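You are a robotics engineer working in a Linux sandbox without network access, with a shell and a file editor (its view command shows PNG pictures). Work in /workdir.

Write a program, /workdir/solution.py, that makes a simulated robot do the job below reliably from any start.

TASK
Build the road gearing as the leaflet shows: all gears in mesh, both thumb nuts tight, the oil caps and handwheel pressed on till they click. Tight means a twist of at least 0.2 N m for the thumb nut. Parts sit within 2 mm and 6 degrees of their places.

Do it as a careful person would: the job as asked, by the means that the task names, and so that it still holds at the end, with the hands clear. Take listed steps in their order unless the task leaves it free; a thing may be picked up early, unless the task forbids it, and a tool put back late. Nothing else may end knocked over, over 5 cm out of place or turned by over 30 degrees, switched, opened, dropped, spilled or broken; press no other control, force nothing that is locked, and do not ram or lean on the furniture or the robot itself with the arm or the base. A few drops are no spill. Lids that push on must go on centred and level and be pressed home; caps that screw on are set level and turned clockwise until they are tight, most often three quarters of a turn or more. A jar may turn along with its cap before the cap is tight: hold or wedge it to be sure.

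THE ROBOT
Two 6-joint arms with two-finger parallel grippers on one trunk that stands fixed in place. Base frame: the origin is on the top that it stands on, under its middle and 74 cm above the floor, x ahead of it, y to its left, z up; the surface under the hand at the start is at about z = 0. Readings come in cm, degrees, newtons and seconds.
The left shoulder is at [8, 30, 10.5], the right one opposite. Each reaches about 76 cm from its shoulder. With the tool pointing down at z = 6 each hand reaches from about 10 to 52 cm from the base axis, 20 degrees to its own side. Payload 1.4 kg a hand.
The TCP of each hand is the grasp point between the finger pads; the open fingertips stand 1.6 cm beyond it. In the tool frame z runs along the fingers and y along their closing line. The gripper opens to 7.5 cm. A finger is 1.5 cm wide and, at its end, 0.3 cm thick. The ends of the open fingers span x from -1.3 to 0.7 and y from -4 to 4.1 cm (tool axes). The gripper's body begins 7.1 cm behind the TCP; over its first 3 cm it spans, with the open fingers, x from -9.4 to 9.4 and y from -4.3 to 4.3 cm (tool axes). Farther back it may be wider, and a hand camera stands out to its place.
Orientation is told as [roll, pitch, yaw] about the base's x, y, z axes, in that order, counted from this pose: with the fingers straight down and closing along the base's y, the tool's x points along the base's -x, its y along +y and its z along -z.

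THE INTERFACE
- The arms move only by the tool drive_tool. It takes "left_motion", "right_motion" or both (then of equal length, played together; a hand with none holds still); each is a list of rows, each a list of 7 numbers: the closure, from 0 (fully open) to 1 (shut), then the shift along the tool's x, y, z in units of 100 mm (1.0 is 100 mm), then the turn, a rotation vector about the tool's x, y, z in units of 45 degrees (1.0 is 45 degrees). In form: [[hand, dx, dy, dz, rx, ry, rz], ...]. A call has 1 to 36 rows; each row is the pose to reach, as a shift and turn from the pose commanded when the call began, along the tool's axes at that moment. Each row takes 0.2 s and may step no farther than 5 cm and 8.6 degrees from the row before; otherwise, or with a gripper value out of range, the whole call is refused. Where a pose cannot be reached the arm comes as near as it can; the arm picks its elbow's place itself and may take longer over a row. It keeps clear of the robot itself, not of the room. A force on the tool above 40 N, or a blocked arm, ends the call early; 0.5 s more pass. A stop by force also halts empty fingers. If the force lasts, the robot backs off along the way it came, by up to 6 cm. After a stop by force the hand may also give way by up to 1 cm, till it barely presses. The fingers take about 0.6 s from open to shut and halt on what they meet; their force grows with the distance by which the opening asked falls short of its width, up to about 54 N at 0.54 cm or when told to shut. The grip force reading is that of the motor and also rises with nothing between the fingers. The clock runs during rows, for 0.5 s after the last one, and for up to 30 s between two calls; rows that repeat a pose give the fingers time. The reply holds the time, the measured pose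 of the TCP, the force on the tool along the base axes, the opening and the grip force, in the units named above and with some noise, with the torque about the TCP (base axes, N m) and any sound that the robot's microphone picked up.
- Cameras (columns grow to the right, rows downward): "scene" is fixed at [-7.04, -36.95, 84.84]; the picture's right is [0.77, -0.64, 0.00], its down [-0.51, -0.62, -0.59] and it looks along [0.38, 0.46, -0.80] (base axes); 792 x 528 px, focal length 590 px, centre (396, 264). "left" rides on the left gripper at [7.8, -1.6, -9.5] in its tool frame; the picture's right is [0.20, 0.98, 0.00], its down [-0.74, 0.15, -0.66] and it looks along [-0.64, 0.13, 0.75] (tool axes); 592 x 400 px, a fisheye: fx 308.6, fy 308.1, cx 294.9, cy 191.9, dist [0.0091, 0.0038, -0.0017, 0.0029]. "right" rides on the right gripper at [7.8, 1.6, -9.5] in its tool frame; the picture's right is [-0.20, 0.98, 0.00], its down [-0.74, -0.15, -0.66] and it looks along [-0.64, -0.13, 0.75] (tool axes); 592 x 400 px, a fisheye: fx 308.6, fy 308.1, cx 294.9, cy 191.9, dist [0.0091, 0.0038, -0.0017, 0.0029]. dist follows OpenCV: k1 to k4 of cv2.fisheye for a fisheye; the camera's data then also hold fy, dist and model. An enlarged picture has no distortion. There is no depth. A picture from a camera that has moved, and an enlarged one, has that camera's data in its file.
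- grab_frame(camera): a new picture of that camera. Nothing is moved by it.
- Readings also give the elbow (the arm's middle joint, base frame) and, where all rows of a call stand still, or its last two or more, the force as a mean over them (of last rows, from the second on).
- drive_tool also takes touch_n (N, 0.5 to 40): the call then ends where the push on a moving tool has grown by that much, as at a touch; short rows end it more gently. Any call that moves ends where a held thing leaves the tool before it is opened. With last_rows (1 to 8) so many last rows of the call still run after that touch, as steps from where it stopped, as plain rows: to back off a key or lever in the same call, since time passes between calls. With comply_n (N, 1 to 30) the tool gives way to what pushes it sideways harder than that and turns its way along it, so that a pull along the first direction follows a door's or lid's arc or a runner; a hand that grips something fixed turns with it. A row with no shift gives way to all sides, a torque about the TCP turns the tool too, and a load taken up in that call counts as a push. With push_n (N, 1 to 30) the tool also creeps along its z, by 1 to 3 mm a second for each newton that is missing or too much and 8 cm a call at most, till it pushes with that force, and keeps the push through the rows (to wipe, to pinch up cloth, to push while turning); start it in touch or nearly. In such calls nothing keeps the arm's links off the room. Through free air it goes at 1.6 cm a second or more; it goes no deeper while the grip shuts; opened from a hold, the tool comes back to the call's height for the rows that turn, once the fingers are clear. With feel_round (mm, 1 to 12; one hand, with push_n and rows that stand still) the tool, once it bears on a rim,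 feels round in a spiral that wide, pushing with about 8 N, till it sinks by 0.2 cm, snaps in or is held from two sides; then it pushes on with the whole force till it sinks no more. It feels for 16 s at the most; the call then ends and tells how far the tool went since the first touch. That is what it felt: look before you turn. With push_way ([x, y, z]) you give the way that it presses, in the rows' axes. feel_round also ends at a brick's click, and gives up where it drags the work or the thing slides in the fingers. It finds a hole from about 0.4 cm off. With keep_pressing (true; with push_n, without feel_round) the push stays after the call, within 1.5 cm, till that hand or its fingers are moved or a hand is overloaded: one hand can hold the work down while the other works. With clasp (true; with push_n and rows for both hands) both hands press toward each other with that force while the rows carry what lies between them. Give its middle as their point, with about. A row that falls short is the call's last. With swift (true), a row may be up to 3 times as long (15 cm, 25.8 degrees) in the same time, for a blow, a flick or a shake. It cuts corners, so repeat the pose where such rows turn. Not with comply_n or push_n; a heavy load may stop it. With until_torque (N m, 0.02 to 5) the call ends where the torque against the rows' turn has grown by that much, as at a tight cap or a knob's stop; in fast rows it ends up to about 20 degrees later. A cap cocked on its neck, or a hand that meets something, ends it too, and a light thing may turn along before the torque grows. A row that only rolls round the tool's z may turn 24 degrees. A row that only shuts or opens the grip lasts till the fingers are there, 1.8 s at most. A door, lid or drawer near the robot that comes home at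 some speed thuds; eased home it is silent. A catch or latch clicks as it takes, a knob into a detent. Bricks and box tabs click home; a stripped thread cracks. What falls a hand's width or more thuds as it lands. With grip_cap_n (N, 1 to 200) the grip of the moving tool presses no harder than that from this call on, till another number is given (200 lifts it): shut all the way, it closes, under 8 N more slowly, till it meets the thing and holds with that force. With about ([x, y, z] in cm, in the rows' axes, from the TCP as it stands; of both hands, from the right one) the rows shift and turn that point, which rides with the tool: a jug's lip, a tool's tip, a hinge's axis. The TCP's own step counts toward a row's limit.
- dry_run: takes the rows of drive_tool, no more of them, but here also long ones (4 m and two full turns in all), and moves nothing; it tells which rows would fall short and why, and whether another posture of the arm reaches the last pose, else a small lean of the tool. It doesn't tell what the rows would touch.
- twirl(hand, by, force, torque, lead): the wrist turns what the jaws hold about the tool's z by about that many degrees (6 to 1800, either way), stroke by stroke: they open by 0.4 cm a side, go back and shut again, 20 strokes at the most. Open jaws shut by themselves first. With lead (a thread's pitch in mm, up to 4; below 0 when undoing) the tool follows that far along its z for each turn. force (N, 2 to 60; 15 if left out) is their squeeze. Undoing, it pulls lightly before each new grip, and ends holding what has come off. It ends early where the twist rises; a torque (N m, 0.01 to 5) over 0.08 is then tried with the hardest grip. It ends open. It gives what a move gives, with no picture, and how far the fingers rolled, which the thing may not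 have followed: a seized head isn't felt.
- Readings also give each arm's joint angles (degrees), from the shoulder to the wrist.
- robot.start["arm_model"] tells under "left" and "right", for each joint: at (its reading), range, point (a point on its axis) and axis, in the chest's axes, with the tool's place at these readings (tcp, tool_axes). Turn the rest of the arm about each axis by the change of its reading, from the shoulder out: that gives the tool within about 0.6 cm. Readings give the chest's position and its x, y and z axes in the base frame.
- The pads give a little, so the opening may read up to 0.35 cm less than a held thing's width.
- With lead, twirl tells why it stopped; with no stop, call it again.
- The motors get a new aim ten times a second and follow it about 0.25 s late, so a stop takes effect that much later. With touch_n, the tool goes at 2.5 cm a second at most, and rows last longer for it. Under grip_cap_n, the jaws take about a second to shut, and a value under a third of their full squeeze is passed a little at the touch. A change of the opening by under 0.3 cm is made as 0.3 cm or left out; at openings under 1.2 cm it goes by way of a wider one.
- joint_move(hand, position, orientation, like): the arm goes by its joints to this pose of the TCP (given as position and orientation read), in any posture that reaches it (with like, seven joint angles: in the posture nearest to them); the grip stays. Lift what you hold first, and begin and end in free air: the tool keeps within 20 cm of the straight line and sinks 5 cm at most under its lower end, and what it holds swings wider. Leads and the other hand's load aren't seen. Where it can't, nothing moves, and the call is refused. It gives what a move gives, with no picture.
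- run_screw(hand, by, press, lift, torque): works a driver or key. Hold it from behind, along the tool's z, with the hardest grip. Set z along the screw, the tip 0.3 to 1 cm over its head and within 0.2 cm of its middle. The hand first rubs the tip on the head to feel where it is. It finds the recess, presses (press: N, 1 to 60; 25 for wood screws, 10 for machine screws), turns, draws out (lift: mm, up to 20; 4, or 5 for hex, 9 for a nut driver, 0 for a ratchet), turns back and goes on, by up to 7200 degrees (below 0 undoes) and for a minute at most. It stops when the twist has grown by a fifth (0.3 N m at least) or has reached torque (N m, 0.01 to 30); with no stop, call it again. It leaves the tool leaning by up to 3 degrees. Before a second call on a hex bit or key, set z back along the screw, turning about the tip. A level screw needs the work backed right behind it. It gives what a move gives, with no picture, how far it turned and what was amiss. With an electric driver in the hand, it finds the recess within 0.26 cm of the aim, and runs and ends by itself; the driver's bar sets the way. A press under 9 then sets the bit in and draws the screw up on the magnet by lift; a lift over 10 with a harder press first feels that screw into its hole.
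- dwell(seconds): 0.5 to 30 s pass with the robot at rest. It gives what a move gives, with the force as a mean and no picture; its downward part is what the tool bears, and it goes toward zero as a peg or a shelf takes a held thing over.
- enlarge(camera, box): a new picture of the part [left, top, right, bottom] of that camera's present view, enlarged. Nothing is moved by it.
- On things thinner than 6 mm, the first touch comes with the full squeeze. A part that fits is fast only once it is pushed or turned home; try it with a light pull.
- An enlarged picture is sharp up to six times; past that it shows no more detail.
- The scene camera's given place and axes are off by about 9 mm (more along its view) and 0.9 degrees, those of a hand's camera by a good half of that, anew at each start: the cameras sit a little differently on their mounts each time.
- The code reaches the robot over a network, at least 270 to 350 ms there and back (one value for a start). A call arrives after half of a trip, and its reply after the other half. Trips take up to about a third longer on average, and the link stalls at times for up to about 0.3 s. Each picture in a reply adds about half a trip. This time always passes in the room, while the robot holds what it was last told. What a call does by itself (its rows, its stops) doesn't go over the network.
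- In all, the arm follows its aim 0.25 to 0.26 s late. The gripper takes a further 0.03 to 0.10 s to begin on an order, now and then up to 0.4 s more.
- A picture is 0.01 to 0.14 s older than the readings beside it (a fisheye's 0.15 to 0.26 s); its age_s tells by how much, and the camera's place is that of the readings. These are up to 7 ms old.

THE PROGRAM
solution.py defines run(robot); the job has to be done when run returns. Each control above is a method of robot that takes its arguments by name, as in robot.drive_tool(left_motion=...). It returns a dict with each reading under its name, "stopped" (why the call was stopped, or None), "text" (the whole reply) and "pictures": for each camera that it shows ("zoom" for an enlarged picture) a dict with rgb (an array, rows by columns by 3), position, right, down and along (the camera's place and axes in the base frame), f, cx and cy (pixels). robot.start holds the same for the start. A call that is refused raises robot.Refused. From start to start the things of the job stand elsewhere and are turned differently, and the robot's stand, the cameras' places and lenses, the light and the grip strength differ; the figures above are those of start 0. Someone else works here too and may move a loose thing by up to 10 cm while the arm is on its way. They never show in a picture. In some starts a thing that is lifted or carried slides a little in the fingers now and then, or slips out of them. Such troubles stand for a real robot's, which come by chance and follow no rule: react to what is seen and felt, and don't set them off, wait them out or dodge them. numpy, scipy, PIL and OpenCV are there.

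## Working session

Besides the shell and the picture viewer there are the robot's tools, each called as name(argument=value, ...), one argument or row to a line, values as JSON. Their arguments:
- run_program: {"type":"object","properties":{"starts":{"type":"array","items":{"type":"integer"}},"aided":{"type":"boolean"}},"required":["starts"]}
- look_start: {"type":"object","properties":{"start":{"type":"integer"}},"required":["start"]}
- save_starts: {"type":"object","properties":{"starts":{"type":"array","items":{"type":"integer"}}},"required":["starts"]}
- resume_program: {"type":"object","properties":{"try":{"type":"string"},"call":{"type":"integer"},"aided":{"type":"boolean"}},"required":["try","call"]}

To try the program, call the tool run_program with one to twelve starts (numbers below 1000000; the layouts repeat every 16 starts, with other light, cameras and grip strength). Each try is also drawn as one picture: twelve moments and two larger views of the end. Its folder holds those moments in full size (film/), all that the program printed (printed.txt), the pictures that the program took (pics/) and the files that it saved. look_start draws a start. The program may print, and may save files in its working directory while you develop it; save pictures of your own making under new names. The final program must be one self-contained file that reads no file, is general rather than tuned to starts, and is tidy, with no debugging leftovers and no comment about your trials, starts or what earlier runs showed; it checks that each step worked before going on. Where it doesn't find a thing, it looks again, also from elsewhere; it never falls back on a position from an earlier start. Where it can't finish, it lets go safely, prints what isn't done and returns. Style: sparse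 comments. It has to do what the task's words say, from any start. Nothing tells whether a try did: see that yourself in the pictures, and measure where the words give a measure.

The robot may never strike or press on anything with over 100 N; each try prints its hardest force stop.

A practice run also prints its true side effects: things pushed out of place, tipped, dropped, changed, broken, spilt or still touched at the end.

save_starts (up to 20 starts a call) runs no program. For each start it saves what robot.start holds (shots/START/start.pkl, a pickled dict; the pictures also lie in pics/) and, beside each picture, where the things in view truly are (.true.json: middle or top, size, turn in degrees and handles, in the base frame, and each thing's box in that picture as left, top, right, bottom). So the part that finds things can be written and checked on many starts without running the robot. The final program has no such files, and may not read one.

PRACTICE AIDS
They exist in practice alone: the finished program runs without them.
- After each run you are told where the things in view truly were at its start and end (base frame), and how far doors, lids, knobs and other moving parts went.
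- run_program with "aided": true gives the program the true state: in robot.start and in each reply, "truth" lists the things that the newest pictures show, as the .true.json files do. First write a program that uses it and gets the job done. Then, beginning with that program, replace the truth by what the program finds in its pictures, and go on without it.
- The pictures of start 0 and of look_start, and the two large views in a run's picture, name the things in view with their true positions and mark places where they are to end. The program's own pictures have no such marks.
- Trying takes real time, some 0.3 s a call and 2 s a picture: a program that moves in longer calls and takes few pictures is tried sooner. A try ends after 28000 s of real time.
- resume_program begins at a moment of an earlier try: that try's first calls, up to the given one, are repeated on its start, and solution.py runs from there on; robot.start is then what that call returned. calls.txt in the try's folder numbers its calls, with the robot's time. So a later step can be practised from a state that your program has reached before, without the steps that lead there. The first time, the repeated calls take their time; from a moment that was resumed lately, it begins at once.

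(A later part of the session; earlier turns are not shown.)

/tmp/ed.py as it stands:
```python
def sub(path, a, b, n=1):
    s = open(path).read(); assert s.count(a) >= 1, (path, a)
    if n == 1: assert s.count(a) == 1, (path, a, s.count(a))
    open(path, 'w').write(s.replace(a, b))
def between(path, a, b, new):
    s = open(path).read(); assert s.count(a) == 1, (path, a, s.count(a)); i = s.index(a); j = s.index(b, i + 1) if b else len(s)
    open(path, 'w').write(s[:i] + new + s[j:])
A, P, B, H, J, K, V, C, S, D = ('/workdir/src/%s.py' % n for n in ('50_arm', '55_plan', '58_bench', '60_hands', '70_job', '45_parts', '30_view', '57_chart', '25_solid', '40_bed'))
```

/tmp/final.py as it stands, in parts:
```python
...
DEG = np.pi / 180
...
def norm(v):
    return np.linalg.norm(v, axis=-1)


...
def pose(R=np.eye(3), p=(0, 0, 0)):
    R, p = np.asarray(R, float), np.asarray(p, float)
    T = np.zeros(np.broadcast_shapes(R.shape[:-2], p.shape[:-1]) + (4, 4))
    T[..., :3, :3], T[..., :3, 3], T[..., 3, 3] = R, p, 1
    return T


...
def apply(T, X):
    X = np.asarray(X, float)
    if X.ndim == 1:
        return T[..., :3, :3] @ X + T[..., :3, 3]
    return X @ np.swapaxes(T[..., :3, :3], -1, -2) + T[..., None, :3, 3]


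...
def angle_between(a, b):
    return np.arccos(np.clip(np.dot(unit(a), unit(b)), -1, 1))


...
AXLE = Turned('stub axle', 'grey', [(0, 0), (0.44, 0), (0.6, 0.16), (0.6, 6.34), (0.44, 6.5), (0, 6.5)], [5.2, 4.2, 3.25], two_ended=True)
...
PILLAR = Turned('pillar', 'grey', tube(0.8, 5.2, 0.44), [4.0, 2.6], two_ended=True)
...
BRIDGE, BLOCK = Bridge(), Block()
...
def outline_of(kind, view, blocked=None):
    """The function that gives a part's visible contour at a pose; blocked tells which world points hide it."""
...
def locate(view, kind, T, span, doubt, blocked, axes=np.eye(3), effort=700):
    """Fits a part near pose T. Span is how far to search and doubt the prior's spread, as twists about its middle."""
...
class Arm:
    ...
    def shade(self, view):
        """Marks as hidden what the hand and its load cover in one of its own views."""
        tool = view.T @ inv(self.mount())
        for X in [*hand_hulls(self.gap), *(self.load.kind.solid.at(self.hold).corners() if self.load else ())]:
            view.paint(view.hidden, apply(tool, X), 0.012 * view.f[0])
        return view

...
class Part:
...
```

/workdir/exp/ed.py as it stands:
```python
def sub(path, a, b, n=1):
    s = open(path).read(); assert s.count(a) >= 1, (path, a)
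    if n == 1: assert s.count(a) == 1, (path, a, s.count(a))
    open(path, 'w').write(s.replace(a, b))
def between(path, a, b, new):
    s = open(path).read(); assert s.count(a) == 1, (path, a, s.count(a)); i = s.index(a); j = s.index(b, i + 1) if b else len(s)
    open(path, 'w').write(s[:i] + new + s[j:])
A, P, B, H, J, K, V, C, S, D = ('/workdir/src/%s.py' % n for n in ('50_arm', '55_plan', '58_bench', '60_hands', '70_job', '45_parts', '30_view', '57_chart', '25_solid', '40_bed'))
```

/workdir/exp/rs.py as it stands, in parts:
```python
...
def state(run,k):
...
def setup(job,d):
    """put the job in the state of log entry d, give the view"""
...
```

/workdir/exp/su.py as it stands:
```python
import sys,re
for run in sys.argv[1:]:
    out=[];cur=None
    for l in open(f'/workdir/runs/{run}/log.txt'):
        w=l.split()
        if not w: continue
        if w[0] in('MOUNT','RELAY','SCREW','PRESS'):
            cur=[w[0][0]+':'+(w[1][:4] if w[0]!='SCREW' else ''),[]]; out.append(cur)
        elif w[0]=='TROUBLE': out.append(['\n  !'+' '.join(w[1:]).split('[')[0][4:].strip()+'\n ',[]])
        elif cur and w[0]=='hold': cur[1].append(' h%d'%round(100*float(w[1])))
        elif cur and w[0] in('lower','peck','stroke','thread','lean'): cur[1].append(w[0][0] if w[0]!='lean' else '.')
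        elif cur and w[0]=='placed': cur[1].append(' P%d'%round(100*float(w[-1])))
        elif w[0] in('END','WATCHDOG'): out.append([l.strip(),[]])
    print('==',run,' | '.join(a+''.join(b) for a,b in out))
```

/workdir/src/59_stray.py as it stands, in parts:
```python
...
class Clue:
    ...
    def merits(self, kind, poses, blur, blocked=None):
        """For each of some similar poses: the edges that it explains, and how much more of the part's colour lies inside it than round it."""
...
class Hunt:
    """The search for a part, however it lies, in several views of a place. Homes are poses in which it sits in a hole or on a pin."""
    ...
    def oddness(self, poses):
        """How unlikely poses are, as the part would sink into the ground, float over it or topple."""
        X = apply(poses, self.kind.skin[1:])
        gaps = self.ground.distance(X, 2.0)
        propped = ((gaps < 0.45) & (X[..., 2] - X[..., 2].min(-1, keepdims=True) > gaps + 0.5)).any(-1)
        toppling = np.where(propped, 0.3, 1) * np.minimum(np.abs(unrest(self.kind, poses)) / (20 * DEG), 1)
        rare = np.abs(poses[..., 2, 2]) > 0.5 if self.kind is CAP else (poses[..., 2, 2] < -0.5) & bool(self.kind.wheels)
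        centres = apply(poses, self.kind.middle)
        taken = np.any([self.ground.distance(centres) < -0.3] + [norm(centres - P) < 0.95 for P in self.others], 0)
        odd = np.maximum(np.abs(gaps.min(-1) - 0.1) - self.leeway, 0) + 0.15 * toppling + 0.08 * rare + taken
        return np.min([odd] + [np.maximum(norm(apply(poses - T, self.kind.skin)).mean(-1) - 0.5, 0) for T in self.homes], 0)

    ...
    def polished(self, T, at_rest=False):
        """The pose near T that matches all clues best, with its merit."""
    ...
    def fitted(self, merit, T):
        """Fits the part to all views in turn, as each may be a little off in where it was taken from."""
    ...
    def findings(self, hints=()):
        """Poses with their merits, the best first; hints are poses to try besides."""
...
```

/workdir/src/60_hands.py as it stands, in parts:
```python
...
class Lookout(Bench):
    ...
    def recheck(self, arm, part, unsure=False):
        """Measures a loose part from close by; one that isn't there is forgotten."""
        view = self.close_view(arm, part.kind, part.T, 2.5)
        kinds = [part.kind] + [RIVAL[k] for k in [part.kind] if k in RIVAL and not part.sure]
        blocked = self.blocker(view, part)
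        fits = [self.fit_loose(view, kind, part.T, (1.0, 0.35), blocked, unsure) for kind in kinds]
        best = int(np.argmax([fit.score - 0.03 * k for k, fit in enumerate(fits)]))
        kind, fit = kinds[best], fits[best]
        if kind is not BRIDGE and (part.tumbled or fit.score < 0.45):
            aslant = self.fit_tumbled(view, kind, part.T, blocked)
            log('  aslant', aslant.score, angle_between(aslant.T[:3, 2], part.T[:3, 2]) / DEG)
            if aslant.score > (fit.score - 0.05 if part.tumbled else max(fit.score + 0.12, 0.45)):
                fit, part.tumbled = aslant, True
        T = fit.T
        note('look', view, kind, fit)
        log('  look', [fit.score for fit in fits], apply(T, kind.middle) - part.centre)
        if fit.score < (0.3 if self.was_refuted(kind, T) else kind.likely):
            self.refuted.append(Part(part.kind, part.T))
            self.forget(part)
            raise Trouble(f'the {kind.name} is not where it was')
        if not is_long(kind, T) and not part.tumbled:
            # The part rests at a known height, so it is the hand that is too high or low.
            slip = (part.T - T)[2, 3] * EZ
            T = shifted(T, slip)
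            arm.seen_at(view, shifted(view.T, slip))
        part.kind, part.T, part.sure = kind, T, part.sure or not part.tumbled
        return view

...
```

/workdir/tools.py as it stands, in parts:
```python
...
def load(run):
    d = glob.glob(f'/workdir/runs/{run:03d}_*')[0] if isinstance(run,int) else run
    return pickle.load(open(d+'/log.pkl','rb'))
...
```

```bash
cd /workdir && cat exp/rs.py; cat > exp/h2.py <<'EOF'
from rs import *
import sys, glob
run='043_start249'
L = load('/workdir/runs/' + run)
job = state(run, 3)
ax=[p for p in job.parts if p.kind is AXLE and not p.seat][0]; job.parts.remove(ax); print(ax.T[:3,3])
for i in (194,205):
    ds=L[i:i+3]
    views = [setup(job, d) for d in ds]
    for v in views: v.arm.shade(v)
    for homes in ((),[ax.T]):
        hunt = Hunt(job, views, AXLE, ax.centre, 5, homes)
        f=hunt.findings([ax.T])
        print(i,len(homes),[(round(m,2),np.round(apply(T,AXLE.middle),1).tolist(),round(np.arccos(abs(T[2,2]).clip(-1,1))/DEG)) for m,T in f[:4]])
    m,T=hunt.polished(ax.T); print('polished',m,apply(T,AXLE.middle), hunt.oddness(T)); m2,T=hunt.fitted(m,T); print('fitted',m2,apply(T,AXLE.middle),T[:3,2])
    for c in hunt.clues:
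        fit=locate(c.view, AXLE, ax.T, [0.8, 0.8, 0.2, 0, 0, 0], [.3,.3,.15,.05,.05,.05], c.blocked, effort=2000)
        print('  ',fit.score,fit.support,apply(fit.T,AXLE.middle),c.merits(AXLE,fit.T[None],.04,c.blocked), len(outline_of(AXLE,c.view,c.blocked)(fit.T).X),c.usual[AXLE])
EOF
./py exp/h2.py
```

```text
# offline restore of a checkpoint
from dev import *
import dev
class R0:
    Refused=RuntimeError
def state(run,k):
    g=vars(dev)
    class Up(pickle.Unpickler):
        def persistent_load(self, p):
            if p == 'cells': m = np.arange(-256, 257) * .25; return np.stack([*np.meshgrid(m, m), np.zeros((513, 513))], -1)
            if p[:4] == 'img:': return np.zeros((*map(int, p.split(':')[1:]), 3), np.float32)
            return R0 if p == 'robot' else KINDS_BY_NAME[p[5:]] if p[:5] == 'kind:' else g[p[4:]]
    job=Up(open(f'/workdir/runs/{run}/state_{k}.pkl','rb')).load()
    for a in job.arms: a.__dict__.setdefault('caution', CAUTION)
    [job.__dict__.setdefault(k, v) for k, v in dict(refuted=[], homes={}, combed={}, charted=None, berth=Solid([]), oddities=[], lost=None).items()]
    return job
def setup(job,d):
    """put the job in the state of log entry d, give the view"""
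    v=view_of(d); job.parts=[Part(KINDS_BY_NAME[n],T,seat=s or None) for n,T,s in d['parts']]
    if 'h' in d:
        arm=v.arm=job.arms[d['h']=='right']
        for a in job.arms: a.load=None
        arm.reply=dict(arm.reply); arm.reply[arm.name+'_finger_gap']=d['gap']; arm.hold=d['hold']
        if d['load']: 
            c=[p for p in job.parts if p.kind.name==d['load'] and not p.seat]; arm.load=c[0] if c else None
    return v
[  9.03 -21.22   0.4 ]
194 0 [(np.float64(0.53), [9.0, -21.2, 3.6], 1), (np.float64(0.37), [8.7, -20.0, 3.9], 27), (np.float64(0.37), [8.3, -20.2, 4.5], 20), (np.float64(0.35), [8.6, -21.1, 5.0], 8)]
194 1 [(np.float64(0.83), [8.9, -21.3, 3.3], 4), (np.float64(0.81), [9.0, -21.2, 3.6], 1), (np.float64(0.37), [8.7, -20.0, 3.9], 27), (np.float64(0.37), [8.3, -20.2, 4.5], 20)]
polished 0.5018235859138787 [  8.67 -21.39   3.56] 0.0
fitted 0.8315406827131218 [  8.9  -21.27   3.28] [0.07 0.01 1.  ]
   0.5360784757619971 0.6818181818181818 [  8.63 -21.39   3.6 ] [0.63] 22 60.0
   0.5083564269187109 0.625 [  8.62 -21.34   3.58] [0.57] 56 70.2
   0.5525258590939591 0.9298245614035088 [  9.05 -21.24   3.58] [0.64] 57 73.4
205 0 [(np.float64(0.37), [9.6, -19.9, 3.4], 34), (np.float64(0.21), [8.7, -21.3, 5.2], 13), (np.float64(0.19), [8.5, -21.3, 3.2], 1), (np.float64(0.17), [8.7, -20.2, 3.3], 20)]
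205 1 [(np.float64(0.62), [8.5, -21.3, 3.2], 1), (np.float64(0.6), [8.5, -21.3, 3.2], 1), (np.float64(0.37), [9.6, -19.9, 3.4], 34), (np.float64(0.21), [8.7, -21.3, 5.2], 13)]
polished 0.40811799549274613 [  8.6  -21.26   3.42] 0.0
fitted 0.6000625140362903 [  8.46 -21.32   3.18] [ 0.01 -0.01  1.  ]
   0.5951994847459408 0.9565217391304348 [  8.99 -21.13   3.57] [0.65] 23 66.2
   0.5854844544529375 0.8070175438596491 [  8.74 -21.45   3.52] [0.64] 57 72.4
   0.5694159287004289 0.7543859649122807 [  8.45 -21.33   3.51] [0.63] 57 73.2
```

```bash
cd /workdir && sed -n 1,293p src/58_bench.py
```

```text
# ---------------------------------------------------------------- what lies on the bench

BED_MARKS = Solid([drum(1.19, 2.6, 3.6, 0, y) for y in BUSH_Y] + [drum(0.4, 2.6, STUD_TOP, 0, y) for y in STUD_Y]
                  + [drum(0.6, 2.6, 3.0, x, y) for x, y, _ in BOLTS])
BED = Solid([slab([0, 0, 0.95], [5.4, 15.8, 0.95]), slab([0, 0, 1.3], [*PLATE[:2], 1.3])]) + BED_MARKS
TABLE = Solid([slab([0, 0, -10], [200, 200, 10])])
REST = Solid([slab([0, 0, 0.15], [0.75, 10, 0.15])] + [slab([0, y, 0.6], [2, 0.7, 0.6]) for y in (-10.2, 10.2)])
LEAN = pose(spin(EY, 30 * DEG))
LEAFLET = (Solid([slab([0.5, 0, 15.2], [0.5, 21, 15.2])]).at(LEAN)
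           + Solid([slab([x, 0, (x - 1.5) * 0.86], [1.5, 21.3, (x - 1.5) * 0.86]) for x in np.arange(4.5, 18, 3)]))
LEAFLET_BERTH = Solid([slab([0.5, 0, 18], [0.5, 23, 14.5])]).at(pose(spin(EY, 26 * DEG))) + Solid([slab([16, 0, 13], [6, 23, 13])])


def sheet_at(z, half):
    return Solid([slab([0, 0, z], [*half[:2], 0])])


def find_bed(view, middle, half, turns):
    """The bed's pose, roughly, where a view puts it."""
    chart = Chart(view, [*middle[:2], PLATE[2]], half, 0.5)
    area, T = chart.scan([(sheet_at(PLATE[2], PLATE), 2 * ramp(redness(chart.rgb), 0.2, 0.1) - 1)], turns)
    return T if area > 40 else None


def lies(kind, T):
    return kind is BRIDGE or abs(T[2, 2]) < 0.9


def upside_down(kind, T):
    return T[2, 2] < -0.5 and not kind.two_ended


def on_its_back(kind, T):
    """Whether a gear lies so that its hub is out of the fingers' reach."""
    return kind in (DOUBLE, FINAL) and T[2, 2] < 0.3


def is_long(kind, T):
    """Whether a lying part is long enough to rest on other things with one end."""
    return kind.extent > 3 and lies(kind, T)


def long_axes(kind, T):
    """Level axes with x along a lying part."""
    return spin(EZ, heading(T[:3, 1 if kind is BRIDGE else 2])) if lies(kind, T) else np.eye(3)


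def reversed_pose(kind, T):
    return turned(T, apply(T, kind.middle), EZ, np.pi)


def touch_down(kind, T, way, solid):
    """Slides a part along a rising way, and tips a long one, to the lowest pose in which it rests on the solid."""
    steps, solid, best = np.arange(-3, 4, 0.05)[:, None] * way / way[2], solid.widened(-0.35), (np.inf, T)
    for drop in np.arange(-1.0, 1.01, 0.2) if is_long(kind, T) else [0.0]:
        S = turned(T, apply(T, kind.middle), long_axes(kind, T)[:, 1], drop / kind.extent)
        clear = solid.distance(apply(S, kind.skin) + steps[:, None], 0.5).min(1) > -0.02
        if clear.any():
            best = min(best, (steps[clear.argmax(), 2] + 0.1 * abs(drop), shifted(S, steps[clear.argmax()])), key=lambda b: b[0])
    return best[1]


def tipped(kind, tilt):
    """Poses round the origin in which a part touches the table with its axis at that tilt, in degrees."""
    T = pose(spin(EY, tilt * DEG)) @ pose(p=-kind.middle)
    T = shifted(T, -apply(T, kind.skin)[:, 2].min() * EZ)
    return yaws(10 if kind.height > 4 else 20, 180 if kind.two_ended and tilt == 90 else 360) @ T


@functools.cache
def postures(kind):
    """Sets of poses, round the origin, in which a part is commonly found."""
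    if kind is BRIDGE:
        return [yaws(3) @ pose(p=[0, -kind.middle[1], 0.6])]
    tilts = (101.7, 70) if kind is PINION else () if kind in (DOUBLE, FINAL, WHEEL, NUT) else (90,)
    return [np.eye(4)[None]] + [tipped(kind, tilt) for tilt in tilts]


class Bench:
    """What is known of the table: the furniture, the parts, and where it was seen to be bare."""

    def __init__(self, robot):
        self.robot, self.arms = robot, [Arm(robot, 'left'), Arm(robot, 'right')]
        self.parts, self.furniture, self.marks = [], BED, BED_MARKS
        self.decks = [(PLATE[2], sheet_at(PLATE[2], PLATE))]
        self.scene = self.block = self.rest = self.cells = self.bare = self.charted = None
        self.fence, self.berth, self.refuted, self.oddities, self.lost = Solid([]), Solid([]), [], [], None
        self.last_seen, self.homes, self.combed, self.glimpses = {}, {}, {}, []

    def things(self, *without):
        carried = [a.load for a in self.arms]
        return sum((p.kind.solid.at(p.T) for p in self.parts if p not in without and p not in carried), Solid([]))

    def ground(self, *without):
        return TABLE + self.furniture + self.things(*without)

    def solid(self, *without):
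        return self.ground(*without) + self.fence + self.berth

    def robot_solid(self):
        return sum((arm_solid(a) + stand_solid(a) for a in self.arms), Solid([]))

    def blocker(self, view, part=None):
        """The function that tells which world points would hide a part from a view."""
        solid, arm = self.ground(part), view.arm
        if arm is None:
            return lambda X: solid.distance(X, 0.05) < -0.05
        tool = view.T @ inv(arm.mount())
        if arm.load not in (None, part):
            solid += arm.load.kind.solid.at(tool @ arm.hold)
        return lambda X: (solid.distance(X, 0.05) < -0.05) | in_fingers(apply(inv(tool), X), arm.gap, 0.05)

    def missing(self):
        """The kinds of which too few are known. One of two look-alikes stands in for the other."""
        spare = {kind: sum(p.kind is kind for p in self.parts) - n for kind, n in KIT.items()}
        return [kind for kind, n in spare.items() if n < 0 and n + max(spare.get(RIVAL.get(kind), 0), 0) < 0]

    def surplus(self):
        """The loose parts of kinds of which there seem to be too many."""
        return [p for p in self.parts if not (p.seat or p.moves) and sum(q.kind is p.kind for q in self.parts) > KIT[p.kind]]

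    def was_refuted(self, kind, T):
        return any(p.kind is kind and lies(kind, p.T) == lies(kind, T) and norm(p.centre - apply(T, kind.middle)) < 1.5 for p in self.refuted)

    def in_range(self, P):
        x, y, _ = np.moveaxis(apply(inv(self.arms[0].station), P), -1, 0)
        return (x > -1) & (x < 62) & (np.abs(y) < 53)

    def scene_view(self, X=None, margin=0.0):
        """The scene camera's picture, or an enlarged one of the points X."""
        if X is None:
            view = View(self.robot.grab_frame(camera='scene')['pictures']['scene'])
        else:
            uv, size = self.scene.project(X), np.array([self.scene.w, self.scene.h])
            pad = margin * self.scene.scale(np.mean(X, 0))
            box = [*np.clip(uv.min(0) - pad, 0, size - 30), *np.clip(uv.max(0) + pad, 30, size)]
            view = View(self.robot.enlarge(camera='scene', box=[int(b) for b in box])['pictures']['zoom'])
        if self.scene is not None:
            view.T = self.scene.T
            view.hidden = view.cover(self.robot_solid(), 0.8 * view.scale(0 * EZ))
        return view

    def find_station(self):
        """Finds the bed, and by it where the robot and the scene camera stand in the world. False if too little of it shows."""
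        self.scene = self.scene_view()
        self.scene.T, self.scene.hidden[:] = self.scene.read, 0
        rough = find_bed(self.scene, [30, 0], 45, yaws(5))
        if rough is None:
            return False
        view, fits = self.scene_view(apply(rough, grid([-6, 6], [-17, 17], [PLATE[2]]))), []
        view.hidden[:] = 0
        for turn in yaws(180, 360):
            view.T = inv(rough @ turn) @ self.scene.read
            J = np.stack([untwist(inv(view.T) @ twist(1e-4 * d) @ view.T) / 1e-4 for d in np.diag([1, 1, 0, 0, 0, 3 * DEG])], 1)
            fits.append(sight_bed(view, np.diag([1, 1, 1.5, DEG, DEG, DEG]) ** 2 + J @ J.T, [30, 20, 16, 12, 9, 7, 4, 2.5, 2], rough=16))
        other, fit = sorted(fits, key=lambda f: f.count)
        log('station', [f.support for f in fits], fit.T[:3, 3] - other.T[:3, 3] * [-1, -1, 1])
        # Taken the wrong way round, the bed matches all but its bushes.
        both_match = norm(fit.T[:3, 3] - other.T[:3, 3] * [-1, -1, 1]) < 5
        if fit.support < (np.clip(1.25 * other.support, 0.55, 0.74) if both_match else 0.74):
            return False
        self.scene.T = fit.T
        bed = self.scene.read @ inv(self.scene.T)
        for arm in self.arms:
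            arm.station = inv(pose(spin(EZ, heading(bed[:3, 0])), bed[:3, 3] * [1, 1, 0]))
        return True

    def chart(self, view, middle=(0, 0, 0), half=64, step=0.25):
        """A chart of what a view shows beside the known things."""
        chart = Chart(view, middle, half, step)
        covered = chart.stamp(self.furniture, 0.35)
        chart.seen &= ~chart.stamp(self.things() + self.marks, 0.25) & self.in_range(chart.P)
        chart.sort_colours(~covered)
        chart.open = chart.seen & ~covered
        chart.shows['red'] *= ~chart.stamp(BED, 0.6)
        chart.shows['yellow'] *= np.where(covered, chart.shows['gold'], 1)
        return chart

    def find_leaflet(self, least):
        """Finds the leaflet's stand by the best sight of it so far. False if that shows less than least of its lower edge."""
        view, ahead = self.scene_view(), heading(self.arms[0].station[:3, 0]) / DEG
        chart = self.chart(view, apply(self.arms[0].station, [45, 0, 0]), 45, 0.4)
        paper = chart.shows['grey'] - chart.shows['bare']
        layers = (Solid([slab([0, 0, 1], [0, 21, 1])]).at(LEAN), paper), (Solid([slab([-0.8, 0, 0], [0.8, 21, 0])]), -paper)
        self.glimpses.append(chart.scan(layers, yaws(2, ahead + 31, ahead - 30)))
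        area, T = max(self.glimpses, key=lambda glimpse: glimpse[0])
        if area > least:
            self.furniture, self.marks, self.berth = self.furniture + LEAFLET.at(T), self.marks + LEAFLET.at(T), LEAFLET_BERTH.at(T)
        log('leaflet', area, T[:2, 3], heading(T[:3, 0]) / DEG)
        return area > least

    def find_block(self, view, enlarged):
        """Finds the block with the axles and pillars, if most of it shows."""
        chart = self.chart(view, 2 * EZ, 64, 0.4)
        area, T = chart.scan([(sheet_at(2, BLOCK.half), (chart.shows['wood'] - 0.5 * chart.shows['bare']) * chart.open)], yaws(4))
        if area < 40:
            return
        close = enlarged(apply(T, grid([-12.5, 12.5], [-6, 6], [0, 7])), 2.5)
        if close is None:
            return
        fit = max((locate(close, BLOCK, T @ turn, [2, 2, 0, 0, 0, 0.08], [1.5, 1.5, 0.01, 0.001, 0.001, 0.1], self.blocker(close), effort=1500)
                   for turn in yaws(180, 360)), key=lambda f: f.score)
        shown = close.shows(close.project(apply(fit.T, grid(np.linspace(-12, 12, 13), np.linspace(-6, 6, 7), [2])))).mean()
        log('block', area, fit.T[:2, 3], heading(fit.T[:3, 0]) / DEG, fit.score, 'shown', shown)
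        note('block', close, None, fit)
        if fit.score > 0.3 or AXLE not in self.last_seen:
            self.last_seen[AXLE] = T[:3, 3]
        if shown > 0.75 and fit.score > 0.3:
            self.block = fit.T
            self.furniture, self.marks = self.furniture + BLOCK.solid.at(fit.T), self.marks + BLOCK.marks.at(fit.T)
            self.decks.append((2.0, sheet_at(2, BLOCK.half).at(fit.T)))
            self.parts += [Part(kind, pose(p=p)) for kind, feet in ((AXLE, BLOCK.axles), (PILLAR, BLOCK.pillars)) for p in apply(fit.T, feet)]

    def find_rest(self, view, enlarged):
        """Finds the bridge and, near it, the wooden rest on which it comes."""
        self.find_parts(view, enlarged, [BRIDGE])
        for bridge in (p for p in self.parts if p.kind is BRIDGE):
            chart = self.chart(enlarged(bridge.centre[None], 22) or view, bridge.centre * [1, 1, 0], 22, 0.15)
            area, T = chart.scan([(REST, (chart.shows['wood'] - chart.shows['bare']) * chart.open)], yaws(3))
            self.rest = T if area > 12 else pose(long_axes(BRIDGE, bridge.T) @ spin(EZ, np.pi / 2), bridge.centre * [1, 1, 0])
            self.furniture += REST.at(self.rest)
            bridge.T = touch_down(BRIDGE, bridge.T, view.T[:3, 3] - bridge.centre, self.ground(bridge))
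            log('rest', area, T[:2, 3], heading(T[:3, 0]) / DEG)

    def explore(self, view, enlarged):
        """Identifies what a view shows beside the known things, at first only the block; enlarged(points, margin) gives closer pictures."""
        kinds = () if self.block is None else KIT
        if self.block is None:
            self.find_block(view, enlarged)
        elif self.rest is None:
            self.find_rest(view, enlarged)
        self.find_parts(view, enlarged, kinds)

    def find_parts(self, view, enlarged, kinds):
        chart = self.chart(view)
        self.cells, bare = chart.P, swell(chart.open & (chart.shows['bare'] > 0.3), 1) & chart.open
        self.bare = bare if self.bare is None else self.bare | bare
        self.charted = chart
        for X in sorted(chart.blobs({c for kind in kinds for c in kind.colours}), key=lambda X: norm(X.mean(0)))[:25]:
            if not set(kinds) & set(self.missing()):
                break
            middle = (X.min(0) + X.max(0)) / 2
            half = max(norm(X - middle).max() + 3, 7)
            close = enlarged(middle[None], half)
            for _ in range(0 if close is None else 4):
                part = self.identify(close, X, middle, half, kinds)
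                if part is None:
                    break
                self.parts.append(part)

    def landing(self, eye, X):
        """Where the line of sight through X comes down on something."""
        P = np.linspace(eye, X, 200)
        return P[(self.ground().distance(P) < 0.6).argmax()]

    def identify(self, view, X, middle, half, kinds):
        """The part that best explains what is still unknown near the table points X, or None."""
        chart = self.chart(view, middle, half, 0.1)
        blob = np.zeros((chart.n, chart.n), bool)
        blob[tuple(np.clip((X - chart.P[0, 0])[:, 1::-1] / chart.step + 0.5, 0, chart.n - 1).astype(int).T)] = True
        blob, eye = swell(blob, 8) & chart.seen, view.T[:3, 3]
        odd = blob & (sum(chart.shows[c] for c in ('red', 'green', 'yellow', 'grey')) > 0.5)
        level = next((z for z, top in self.decks if (chart.stamp(top) & odd).sum() > 0.85 * odd.sum()), 0.0)
        kinds = [k for k in kinds if k not in (AXLE, PILLAR) or k in self.missing()]
        matches = {k: np.max([chart.shows[c] for c in k.colours], 0) * blob for k in kinds}
        plain, guesses = chart.shows['bare'] * chart.open, []

        def likeness(kind, T):
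            """How well the part's outline at T holds its colours in and keeps them out."""
            inner, whole = chart.stamp(kind.matt.at(T)), chart.stamp(kind.solid.at(T), 0.1)
            if not inner.any() or view.shows(view.project(chart.P[inner])).mean() < 0.8:
                return 0.0
            lit = matches[kind] * (1 - chart.shows['yellow'] + chart.shows['gold']).clip(0, 1)
            return float(((matches[kind] - plain)[inner].sum() - 1.5 * lit[swell(whole, 5) & ~whole].sum()) / inner.sum())
        for kind in (k for k in kinds if matches[k].sum() * chart.step ** 2 > 0.7):
            for turns in postures(kind):
                area, T = chart.scan([(kind.matt, matches[kind] - plain)], turns)
                guesses.append((likeness(kind, T) + 0.1 * np.log(max(area, 0.1)), shifted(T, (eye - T[:3, 3]) * level / eye[2]), kind))
        guesses = sorted((g for g in guesses if g[0] > 0.3 and (view.arm or not self.was_refuted(g[2], g[1]))), key=lambda g: -g[0])[:6]
        best, merit = None, 0.55
        for _, T, kind in (g for g in guesses if g[0] > guesses[0][0] - 0.4):
            fit = self.fit_loose(view, kind, T, (0.4, 0.1), self.blocker(view), True)
            worth = fit.score + 0.5 * likeness(kind, fit.T) - 0.12 * (kind is not PINION and lies(kind, T) != (kind in (CAP, BRIDGE)))
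            log('    guess', kind.name, 'lies' if lies(kind, T) else '', fit.score, worth)
            note('guess', view, kind, fit)
            if fit.score > 0.28 and worth > merit and self.things().distance(apply(fit.T, kind.middle)) > 0:
                best, merit = Part(kind, fit.T), worth
        if best and (is_long(best.kind, best.T) or self.furniture.distance(apply(best.T, best.kind.skin)).min() < -0.6):
            best.T = touch_down(best.kind, best.T, eye - best.centre, self.ground())
        log('  found', best and best.kind.name, best.centre if best else middle, merit)
        note('identify', chart, best, guesses)
        return best
```

```bash
cd /workdir && ./py - <<'EOF'
from ed import *
sub(H,"""                fit, part.tumbled = aslant, True
""","""                fit, part.tumbled = aslant, part.tumbled or angle_between(aslant.T[:3, 2], part.T[:3, 2]) > 4 * DEG
""")
sub(B,"""            self.parts += [Part(kind, pose(p=p)) for kind, feet in ((AXLE, BLOCK.axles), (PILLAR, BLOCK.pillars)) for p in apply(fit.T, feet)]
""","""            for kind, feet in ((AXLE, BLOCK.axles), (PILLAR, BLOCK.pillars)):
                self.homes[kind] = list(pose(p=apply(fit.T, feet)))
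                self.parts += [Part(kind, T) for T in self.homes[kind]]
""")
sub('src/59_stray.py',"""        return np.min([odd] + [np.maximum(norm(apply(poses - T, self.kind.skin)).mean(-1) - 0.5, 0) for T in self.homes], 0)""",
"""        return np.min([odd] + [np.maximum(norm(apply(poses - T, self.kind.skin)).mean(-1) - 0.65, -0.08) for T in self.homes], 0)""")
EOF
./py exp/h2.py | grep -E "^[0-9]"; for s in 248 250 251 252 253 254 255; do ./py exp/su.py 043_start$s | tr -d '\n' | sed -E 's/ \| M:[a-z ]{4} h[0-9]+p?l{1,2}( h[0-9]+)? P[0-9]+/ ./g; s/ \| P:[a-z]+\.+ P[0-9]+/ p/g; s/ \| S:s+ P[0-9]+/ s/g; s/  +/ /g' ; echo; done
```

```text
194 0 [(np.float64(0.53), [9.0, -21.2, 3.6], 1), (np.float64(0.37), [8.7, -20.0, 3.9], 27), (np.float64(0.37), [8.3, -20.2, 4.5], 20), (np.float64(0.35), [8.6, -21.1, 5.0], 8)]
194 1 [(np.float64(0.95), [8.9, -21.3, 3.3], 4), (np.float64(0.92), [9.0, -21.2, 3.6], 1), (np.float64(0.37), [8.7, -20.0, 3.9], 27), (np.float64(0.37), [8.3, -20.2, 4.5], 20)]
205 0 [(np.float64(0.37), [9.6, -19.9, 3.4], 34), (np.float64(0.21), [8.7, -21.3, 5.2], 13), (np.float64(0.19), [8.5, -21.3, 3.2], 1), (np.float64(0.17), [8.7, -20.2, 3.3], 20)]
205 1 [(np.float64(0.82), [8.5, -21.3, 3.2], 1), (np.float64(0.8), [8.5, -21.3, 3.2], 1), (np.float64(0.37), [9.6, -19.9, 3.4], 34), (np.float64(0.21), [8.7, -21.3, 5.2], 13)]
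== 043_start248 M:pini h61l h63 P63 . . . | !short spacer is not where it was . . . . . . . | M:bear h51llll P52 | M:thum h60lt P63 s | M:thum h61lt P64 s | M:hand h58lllll h58 P59 p | M:oil h67pl h69 P69 p | M:oil h69pl h69 P72 p | R:oil | !oil cap is not where it was | M:oil | !fingers missed the oil cap | M:oil h74pl h72 P69 p | END ALL DONE t 2058.6 calls 955
== 043_start250 M:pini h61l h63 P65 . . . | R:shor h66l . . . | M:doub h62lll P61 . . . | M:bear | !bearing bridge slipped out of the fingers . | M:thum | !thumb nut slipped out of the fingers | M:thum h57lt P62 s | M:thum h68lt P70 s | M:hand | !handwheel is not where it was . p | R:oil h58ll | M:oil h67pl h65 P68 p | R:oil h61ll | M:oil h65pl h70 P69 p | !e is no way to take the oil cap | R:oil h55l | M:oil h71pl h71 P67 p | END ALL DONE t 2001.7 calls 939
== 043_start251 R:pini h44l . . . . . | M:tall | !tall spacer slipped out of the fingers . . . . . . | R:bear h56l . | M:thum h60lt P60 s | M:thum h57lt h57lt h53lt h55lt P58 s . p | M:oil h68pl h66 P68 p | R:oil h56l | M:oil h72pl h73 P69 p | R:oil h46ll | M:oil h73pl h73 P69 p | END ALL DONE t 2093.9 calls 985
== 043_start252 M:pini h61l h61 P61 . . . . . . . . . . | R:bear | !left arm is at its limit | !e is no way to take the bearing bridge | R:bear h52l | M:bear h47llll P47 | M:thum h54lt P63 s | M:thum h59lt P68 s . p | M:oil h66pl h71 P67 p | R:oil h61ll | M:oil h71pl h70 P72 p | R:oil h62ll | M:oil h70pl h71 P68 p | END ALL DONE t 1875.1 calls 902
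== 043_start253 M:pini h58l h58 P61 . . . . . . . . . . . | M:thum h57lt P61 s | M:thum h56lt h59lt P66 s | M:hand | !handwheel is not where it was | M:hand | !handwheel slipped out of the fingers | R:hand h53 h55 h52ll . p | !oil cap is not where it was | R:oil h60ll | M:oil h68pl h66 P66 p | R:oil | !oil cap is not where it was | M:oil h70 h70 h70l | !oil cap has shifted too far in the fingers | M:oil h63l h64 P67 p | R:oil | !oil cap is not where it was | R:oil | !oil cap slipped out of the fingers | M:oil h31 h34 | !oil cap has shifted too far in the fingers | !oil cap slipped out of the fingers | R:oil h29ll | R:oil h60ll | M:oil h69pl h70 P66 p | END ALL DONE t 2411.4 calls 1160
== 043_start254 R:pini h55l | R:pini h59l . . . . | R:shor h69l . . . . . . . | M:bear h46lll P50 | M:thum h59lt h64l h64 h63l | !left arm is at its limit | M:thum h59lt P63 s | R:thum h57l | M:thum h58lt P60 s | M:hand | !handwheel is not where it was . p | R:oil h62l | M:oil h68pl h68 P65 p | R:oil h46ll | M:oil h71pl h72 P68 p | R:oil h53ll | M:oil h71p h70p h72p h72p h71pl h70 P70 p | END ALL DONE t 2216.6 calls 1099
== 043_start255 R:pini | M:pini | !pinion shaft slipped out of the fingers | R:pill h62ll | R:pini h56ll . . . . . | M:tall h65lllllll P58 . . . | M:pill . . | R:bear h56l | M:bear h48llll P48 | M:thum h62lt P70 s | M:thum h61lt P64 s . p | R:oil h64ll | M:oil h68pl h69 P68 p | R:oil h63ll | M:oil h67pl h70 P69 p | R:oil h59ll | M:oil h70pl h70 P67 p | END ALL DONE t 2257.9 calls 1030
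```

```bash
cd /workdir && grep -n -B12 -A14 "at its limit" runs/043_start252/log.txt | grep -vE "#[0-9]+ |  bed " | cut -c1-230; echo ======; grep -n -B22 -A4 "at its limit" runs/043_start254/log.txt | grep -vE "#[0-9]+ |  bed " | cut -c1-200; echo =====;  grep -n -B10 -A14 "no way" runs/043_start250/log.txt | grep -vE "#[0-9]+ |  bed " | cut -c1-200
```

```text
391-  lower [-0.01, -0.05, 0.06] F [-0.1, -1.1, 2.4] M [-0.03, 0.02, 0.03]
393-  sight [0.06, -0.04, -0.03] [0.02, -0.01, -0.01]
396-  placed [-0.03, 0.03, 0.02] tilt 0.23 0.65
397-CHECKPOINT 11 call 383 t 676.0 real 621
399-  look [0.68] [0.2, -0.01, 0.02]
400-RELAY bearing bridge 0.0 left cost 5.85 from [15.59, -4.19, 0.58] to [10.91, 0.18, 1.2] slant [7.91, 6.0] t 681.5
402-  look [0.62] [-0.21, -0.01, -0.37]
403:TROUBLE the left arm is at its limit  ['advance:2726', 'fetch:2437', 'approach:983', 'move:967', 'trace:962']
404-TROUBLE there is no way to take the bearing bridge  ['advance:2724']
406-    guess bearing bridge lies 0.67 1.06
407-  found bearing bridge [15.35, -4.18, 0.51] 1.06
408-  found None [15.5, -1.62, 0.0] 0.55
410-  sight [0.07, 0.01, -0.01] [0.14, 0.12, -0.15]
413-  sight [-0.09, -0.03, -0.09] [0.02, -0.21, 0.03]
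416-  sight [0.03, -0.02, 0.04] [0.1, 0.15, 0.0]
======
478-  at [[0.05, -0.03, -0.04]]
479-  stopped: stopped in row 6 (left hand): the force on the tool changed by as much as was asked; the commanded pose now lies on the row's line, as far along as th [-2.2, 0.1, -0.2]
480-  lower [0.01, 0.01, 0.1] F [-2.2, 0.1, -0.2] M [0.0, 0.01, 0.02]
481-  thread 9.4 [-0.21, 0.17, 0.02] risen 0.72 [0.0, 1.0, -1.6]
483-  bridge 33 0.63
484-  sight [-0.19, -0.07, -0.06] [0.71, 0.21, -0.12]
487-  hold 0.64 foot [0.04, -0.01, -0.07] turn [0.07, 7.03, -0.01]
489-  bridge 39 0.81
490-  sight [-0.14, -0.11, -0.08] [0.64, 0.25, -0.06]
492-  at [[0.14, -0.16, 0.08]]
494-  bridge 42 0.88
495-  sight [-0.14, -0.09, -0.06] [0.71, 0.29, -0.01]
497-  at [[-0.04, 0.0, -0.02]]
498-  stopped: stopped in row 6 (left hand): the force on the tool changed by as much as was asked; the commanded pose now lies on the row's line, as far along as th [-0.9, 1.2, -0.6]
499-  lower [-0.03, 0.09, 0.11] F [-0.9, 1.2, -0.6] M [0.01, 0.0, 0.03]
500:TROUBLE the left arm is at its limit  ['advance:2729', 'insert:2766', 'start_thread:2852', 'wiggle:2535', 'trace:962']
502-  hold 0.64 foot [0.0, 0.0, -0.01] turn [-0.06, -0.01, 0.01]
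504-  hold 0.63 foot [0.01, 0.0, -0.01] turn [-0.14, 0.33, 0.03]
=====
773-  lean 12 [0.04, 0.05, -0.26] [0.3, 0.3, 12.1] False
774-   HEARD snap call 858
775-  lean 16 [0.08, -0.01, -0.37] [-0.8, -0.6, 14.7] True
777-  bridge 128 0.64
778-  sight [0.05, 0.17, 0.09] [0.06, 0.09, -0.17]
781-  placed [0.0, 0.0, -0.14] tilt 0.19 0.68
782-CHECKPOINT 17 call 863 t 1838.3 real 2010
783:TROUBLE there is no way to take the oil cap  ['advance:2724']
785-    guess short spacer lies 0.42 0.78
786-    guess oil cap lies 0.28 0.59
787-    guess short spacer  0.29 0.65
788-    guess oil cap  0.42 0.58
789-    guess tall spacer  0.3 0.63
790-    guess tall spacer lies 0.3 0.49
791-  found short spacer [2.78, -18.14, 0.99] 0.78
792-  found None [2.75, -17.75, 0.0] 0.55
794-  bridge 0 0.0
795-  sight [0.06, 0.49, -0.19] [-0.05, 0.27, -0.03]
```

```bash
cd /workdir && cat src/50_arm.py
```

```text
# ---------------------------------------------------------------- an arm

ERROR_SPREAD = np.array([0.02, 0.012, 0.025, 0.045, 0.045, 0.045] + [0.55] * 3 + [0.007] * 3 + [1.8, 1.8, 1.0])
MODEL_NOISE = np.diag([0.1] * 3 + [0.25 * DEG] * 3) ** 2
LAG, CAUTION, UNREACHED = 0.2 * DEG, 0.8, 'out of reach'
STIFFNESS = 100 * np.array([80, 80, 80, 10, 10, 10.0])


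class Arm:
    """One arm. Its poses are true ones in the world; error holds the joints' offsets, the camera's and the stand's."""

    def __init__(self, robot, name):
        self.robot, self.name, self.reply = robot, name, robot.start
        model = robot.start['arm_model'][name]
        self.root = pose(p=np.add([*model['point'][0][:2], model['point'][1][2]], [0, 0, robot.start['chest position'][2]]))
        span = np.array(model['range'], float)[[0, 1, 3, 4, 5, 6]] - np.array([0, 0, 0, 0, 90, 0])[:, None]
        span *= np.sign([model['axis'][0][2], 1, 1, 1, 1, 1])[:, None]
        self.low, self.high = span.min(1) * DEG, span.max(1) * DEG
        self.low[2] = max(self.low[2], BEND + 8 * DEG)
        self.first = View(robot.start['pictures'][name])
        self.lens = inv(self.reading()) @ self.first.read
        self.station = np.eye(4)
        self.error, self.spread = np.zeros(15), np.diag(ERROR_SPREAD ** 2)
        self.sightings, self.mount_seen = [], None
        self.fix = np.eye(4)
        self.command = self.reading()
        self.opening, self.squeeze = FULL_GAP, None
        self.load = self.hold = self.held_gap = None
        self.clicked, self.shunned, self.caution, self.beside = False, [], CAUTION, Solid([])

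    def get(self, key):
        return np.array(self.reply[f'{self.name}_{key}'], float)

    def reading(self):
        roll, pitch, yaw = self.get('orientation') * DEG
        return pose(spin(EZ, yaw) @ spin(EY, pitch) @ spin(EX, roll) @ DOWN, self.get('position'))

    def read_joints(self, T):
        return pose_to_joints(inv(self.root) @ T)

    @property
    def q(self):
        return self.read_joints(self.reading())

    @property
    def gap(self):
        return float(self.get('finger_gap'))

    def base(self, error=None):
        return self.station @ self.root @ pose(p=(self.error if error is None else error)[12:])

    def mount(self, error=None):
        return twist((self.error if error is None else error)[6:12]) @ self.lens

    def forward(self, q, error=None):
        return self.base(error) @ joints_to_pose(q + (self.error if error is None else error)[:6])

    def inverse(self, T):
        return pose_to_joints(inv(self.base()) @ T) - self.error[:6]

    def slack(self, q):
        return np.nan_to_num(np.minimum(q - self.low, self.high - q).min(-1), nan=-1.0)

    @property
    def T(self):
        return self.forward(self.q) @ self.fix

    def strain(self, q, point, force):
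        """How far beyond q the soft joints must aim for a point of the tool to push with that force."""
        here = apply(self.forward(q), point)
        return np.stack([(apply(self.forward(q + 1e-5 * d), point) - here) @ force for d in np.eye(6)], -1) / (1e-5 * STIFFNESS)

    def camera_misfit(self, error, q, T):
        return untwist(inv(T) @ self.forward(q, error) @ self.mount(error))

    def calibrate(self):
        q, T, root = (np.array(a) for a in zip(*self.sightings))

        def residuals(e):
            r = (root @ self.camera_misfit(e, q, T)[..., None])[..., 0]
            r = r / np.maximum(1, norm(r) / 4)[:, None] ** 0.5
            seen = [] if self.mount_seen is None else self.mount_seen[1] @ (e[6:12] - self.mount_seen[0])
            return np.concatenate([r.ravel(), e / ERROR_SPREAD, seen])
        for _ in range(3):
            r = residuals(self.error)
            J = np.stack([(residuals(self.error + 1e-5 * d) - r) / 1e-5 for d in np.eye(15)], 1)
            self.spread = np.linalg.inv(J.T @ J)
            self.error = self.error - self.spread @ J.T @ r

    def sight_fingers(self, views):
        """Learns the camera's place from the open fingers, which stand still while the ground changes."""
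        view = copy.copy(views[0])
        view.img, view.T = np.mean([v.img for v in views], 0), self.lens
        view.hidden, view.tensors = np.zeros_like(view.hidden), {}
        z = np.concatenate([np.linspace(1.35, -1.0, 16), np.linspace(-1.35, -3.5, 20)])
        edge = [np.stack([0.6 + 0 * z, FULL_GAP / 2 + finger_thickness(z + dz), z + dz], 1) for dz in (0, 0.01)]
        X = np.concatenate([edge[0], grid([0.55], FULL_GAP / 2 + np.array([0.02, 0.08, 0.14]), [TIP])])
        D = np.concatenate([unit(edge[1] - edge[0]), np.tile(-EY, (3, 1))])
        c = Contour(np.concatenate([X, X * [1, -1, 1]]), np.concatenate([D, D * [-1, 1, -1]]))
        T = search(view, np.eye(4), np.eye(4), c, [1.6, 1.6, 1.6, 0, 0, 0], 4000)
        fit = refine(view, T, np.eye(4), np.diag(2 * ERROR_SPREAD[6:12]) ** 2, lambda _: c, [3, 2, 1.5], np.eye(4), 0.5)
        if fit.support > 0.7:
            self.mount_seen = untwist(inv(fit.T)), np.linalg.cholesky(np.linalg.inv(fit.cov)).T
        return fit

    def camera_doubt(self, q):
        T = self.forward(q) @ self.mount()
        J = np.stack([self.camera_misfit(self.error + 1e-5 * d, q, T) / 1e-5 for d in np.eye(15)], 1)
        return J @ self.spread @ J.T + MODEL_NOISE

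    def picture(self, box=None):
        if box is None:
            view = View(self.robot.grab_frame(camera=self.name)['pictures'][self.name], self)
        else:
            view = View(self.robot.enlarge(camera=self.name, box=[int(round(b)) for b in box])['pictures']['zoom'], self)
        view.q = self.read_joints(view.read @ inv(self.lens))
        view.T = self.forward(view.q) @ self.fix @ self.mount()
        return view

    def zoom(self, centre, radius):
        """An enlarged picture of a ball in the world, or None where it is out of view."""
        view = self.first
        view.T = self.T @ self.mount()
        size = np.array([view.w, view.h])
        uv, half = view.project(centre), np.clip(radius * view.scale(centre), 40, view.h / 2 - 1)
        if not view.inside(uv, 3):
            return None
        uv = np.clip(uv, half, size - half)
        return self.picture([*(uv - half), *(uv + half)])

    def shade(self, view):
        """Marks as hidden what the hand and its load cover in one of its own views."""
        tool = view.T @ inv(self.mount())
        for X in [*hand_hulls(self.gap), *(self.load.kind.solid.at(self.hold).corners() if self.load else ())]:
            view.paint(view.hidden, apply(tool, X), 0.012 * view.f[0])
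        return view

    def localise(self, view):
        """Corrects the view and the arm's pose by the bed plate, if enough of it shows. Gives the doubt that is left."""
        doubt = 2 * self.camera_doubt(view.q)
        vague = np.sqrt(np.trace(doubt[3:, 3:])) > 2.1 * DEG
        believed, view.T = view.T, self.forward(view.q) @ self.mount()
        rough = find_bed(view, [0, 0], 22, yaws(3, 13, -12)) if vague else None
        fit = sight_bed(view, doubt, [40, 25, 14, 7, 4, 2.5, 2] if vague else [12, 6, 3.5, 2.5, 2], np.eye(4) if rough is None else rough)
        log('  bed', fit.count, fit.support)
        if fit.count < (200 if vague else 20) or fit.support < (0.7 if vague else 0.5 if fit.count < 50 else 0.35):
            view.T = believed
            return doubt
        if fit.count > 140 and all(np.abs(view.q - s[0]).max() > 6 * DEG for s in self.sightings):
            self.sightings.append((view.q, fit.T, np.linalg.cholesky(np.linalg.inv(MODEL_NOISE + 4 * fit.cov)).T))
            self.calibrate()
        self.seen_at(view, fit.T)
        return 4 * fit.cov

    def seen_at(self, view, T):
        view.T, self.fix = T, inv(self.forward(view.q)) @ T @ inv(self.mount())

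    def rows(self, poses):
        steps = untwist(inv(self.command) @ np.array(poses))
        wide = np.flatnonzero(norm(steps[:, 3:]) > 165 * DEG)
        return [[float(x) for x in (1 - self.opening / FULL_GAP, *(s[:3] / 10), *(s[3:] / (45 * DEG)))]
                for s in (steps[:wide[0]] if len(wide) else steps)]

    def drive(self, poses, **options):
        """Plays poses (as the robot reads them), one a row. Returns why it stopped, or None."""
        poses = list(poses)
        if self.squeeze is not None:
            options['grip_cap_n'] = self.squeeze
        while poses:
            rows = self.rows(poses[:36])
            self.reply = self.robot.drive_tool(**{f'{self.name}_motion': rows}, **options)
            self.command, poses = poses[len(rows) - 1], poses[len(rows):]
            self.clicked |= any(sound in str(self.reply.get('heard')) for sound in ('snap', 'click'))
            stopped = self.reply['stopped'] or (UNREACHED if UNREACHED in self.reply['text'] else None)
            if stopped:
                log('  stopped:', stopped[:150], self.get('contact_force'))
                self.command = self.reading()
            if stopped == UNREACHED:
                self.caution = min(self.caution + 0.4, 2.0)
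            if self.load and self.gap < self.held_gap - 0.5:
                raise Trouble(f'the {self.load.kind.name} slipped out of the fingers')
            if stopped:
                return stopped
        return None

    def play(self, path, pace=3.5, rest=1, **options):
        """Follows a dense path of joint readings, easing in and out; pace is in cm a row."""
        poses = self.root @ joints_to_pose(path)
        hops = untwist(inv(poses[:-1]) @ poses[1:])
        effort = np.maximum(norm(hops[:, :3]) / pace, norm(hops[:, 3:]) / min(7.5 * DEG, pace * 4 * DEG))
        length = np.concatenate([[0], np.cumsum(effort + 1e-9)])
        n = int(np.ceil(length[-1])) + (2 if length[-1] > 1.5 else 0)
        speed = np.minimum(np.minimum(np.arange(1, n + 1), np.arange(n, 0, -1)) / 2, 1)
        marks = np.cumsum(speed) / speed.sum() * length[-1]
        q = np.stack([np.interp(marks, length, path[:, j]) for j in range(6)], 1)
        poses = list(self.root @ joints_to_pose(q))
        return self.drive(poses + poses[-1:] * rest, **options)

    def follow(self, path, pace, learn=0.45, **options):
        """Plays a path a little ahead of the joints' friction, and learns from where a free move comes to rest."""
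        lead = LAG * np.clip(np.diff(path, axis=0) / np.abs(np.diff(path, axis=0)).max(1, initial=1e-9)[:, None] * 12, -1, 1)
        stopped = self.play(np.vstack([self.read_joints(self.command), path[1:] + lead]), pace, **options)
        if learn and not stopped:
            felt = self.root @ joints_to_pose(self.q + lead[-1])
            self.command = self.command @ twist(learn * untwist(inv(self.command) @ felt))
        return stopped

    def travel(self, stops, pace=3.5):
        """Goes by joints through the given joint readings."""
        self.fix = np.eye(4)
        stopped = self.follow(joint_path([self.q, *stops]), pace)
        if stopped:
            raise Trouble(f'the {self.name} arm was stopped: {stopped}')

    def trace(self, poses, pace=1.5, **options):
        """Goes through true poses that lie close together."""
        path = self.inverse(np.array(poses) @ inv(self.fix))
        if self.slack(path).min() < 0:
            raise Trouble(f'the {self.name} arm is at its limit')
        return self.follow(path, pace, **options)

    def move(self, *stops, pace=1.5, **options):
        """Goes in straight lines through true poses."""
        return self.trace(line([self.T, *stops]), pace, **options)

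    def lift(self, by):
        """Goes straight up, as far as the joints allow."""
        poses = shifted(self.T, np.linspace(0, by, 24)[:, None] * EZ)
        poses = poses[np.cumprod(self.slack(self.inverse(poses @ inv(self.fix))) > 0) > 0]
        if len(poses) > 1:
            self.trace(poses, 1.0, learn=0)

    def sink(self, T, pace, **options):
        """Goes plumb down to T, without righting what it is off to the side."""
        return self.trace(line([shifted(T, max((self.T - T)[2, 3], 0.1) * EZ), T]), pace, **options)

    def approach(self, T, points, within=0.06, tries=3):
        """Comes down on T till points of the tool are where they belong, with the joints lagging as they will farther down."""
        for _ in range(tries):
            stopped = self.move(shifted(T, 0.6 * EZ), learn=0) or self.sink(T, 0.5, learn=0.75)
            if stopped:
                self.shunned.append(self.inverse(T))
                raise Trouble(f'the {self.name} arm was stopped: {stopped}')
            if np.max(norm((apply(self.T, points) - apply(T, points)) * [1, 1, 0.3])) < within:
                break

    def lean(self, q, point, forces):
        """Aims beyond the joint readings q, so that a point of the tool pushes down with these forces in turn."""
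        return self.drive([self.root @ joints_to_pose(q + self.strain(q, point, -f * EZ)) for f in forces])

    def grip(self, opening, squeeze=None):
        self.opening, self.squeeze = float(np.clip(opening, 0, FULL_GAP)), squeeze or self.squeeze
        return self.drive([self.command] * 2)


def joint_path(stops, step=1.5 * DEG):
    path = [np.array(stops[:1])]
    for a, b in zip(stops, stops[1:]):
        path.append(np.linspace(a, b, int(np.abs(b - a).max() / step) + 2)[1:])
    return np.concatenate(path)


def line(stops, step=0.4):
    poses = [stops[0]]
    for a, b in zip(stops, stops[1:]):
        d = untwist(inv(a) @ b)
        poses += list(a @ twist(np.linspace(0, d, int(max(norm(d[:3]), 12 * norm(d[3:])) / step) + 2)[1:]))
    return np.array(poses)
```

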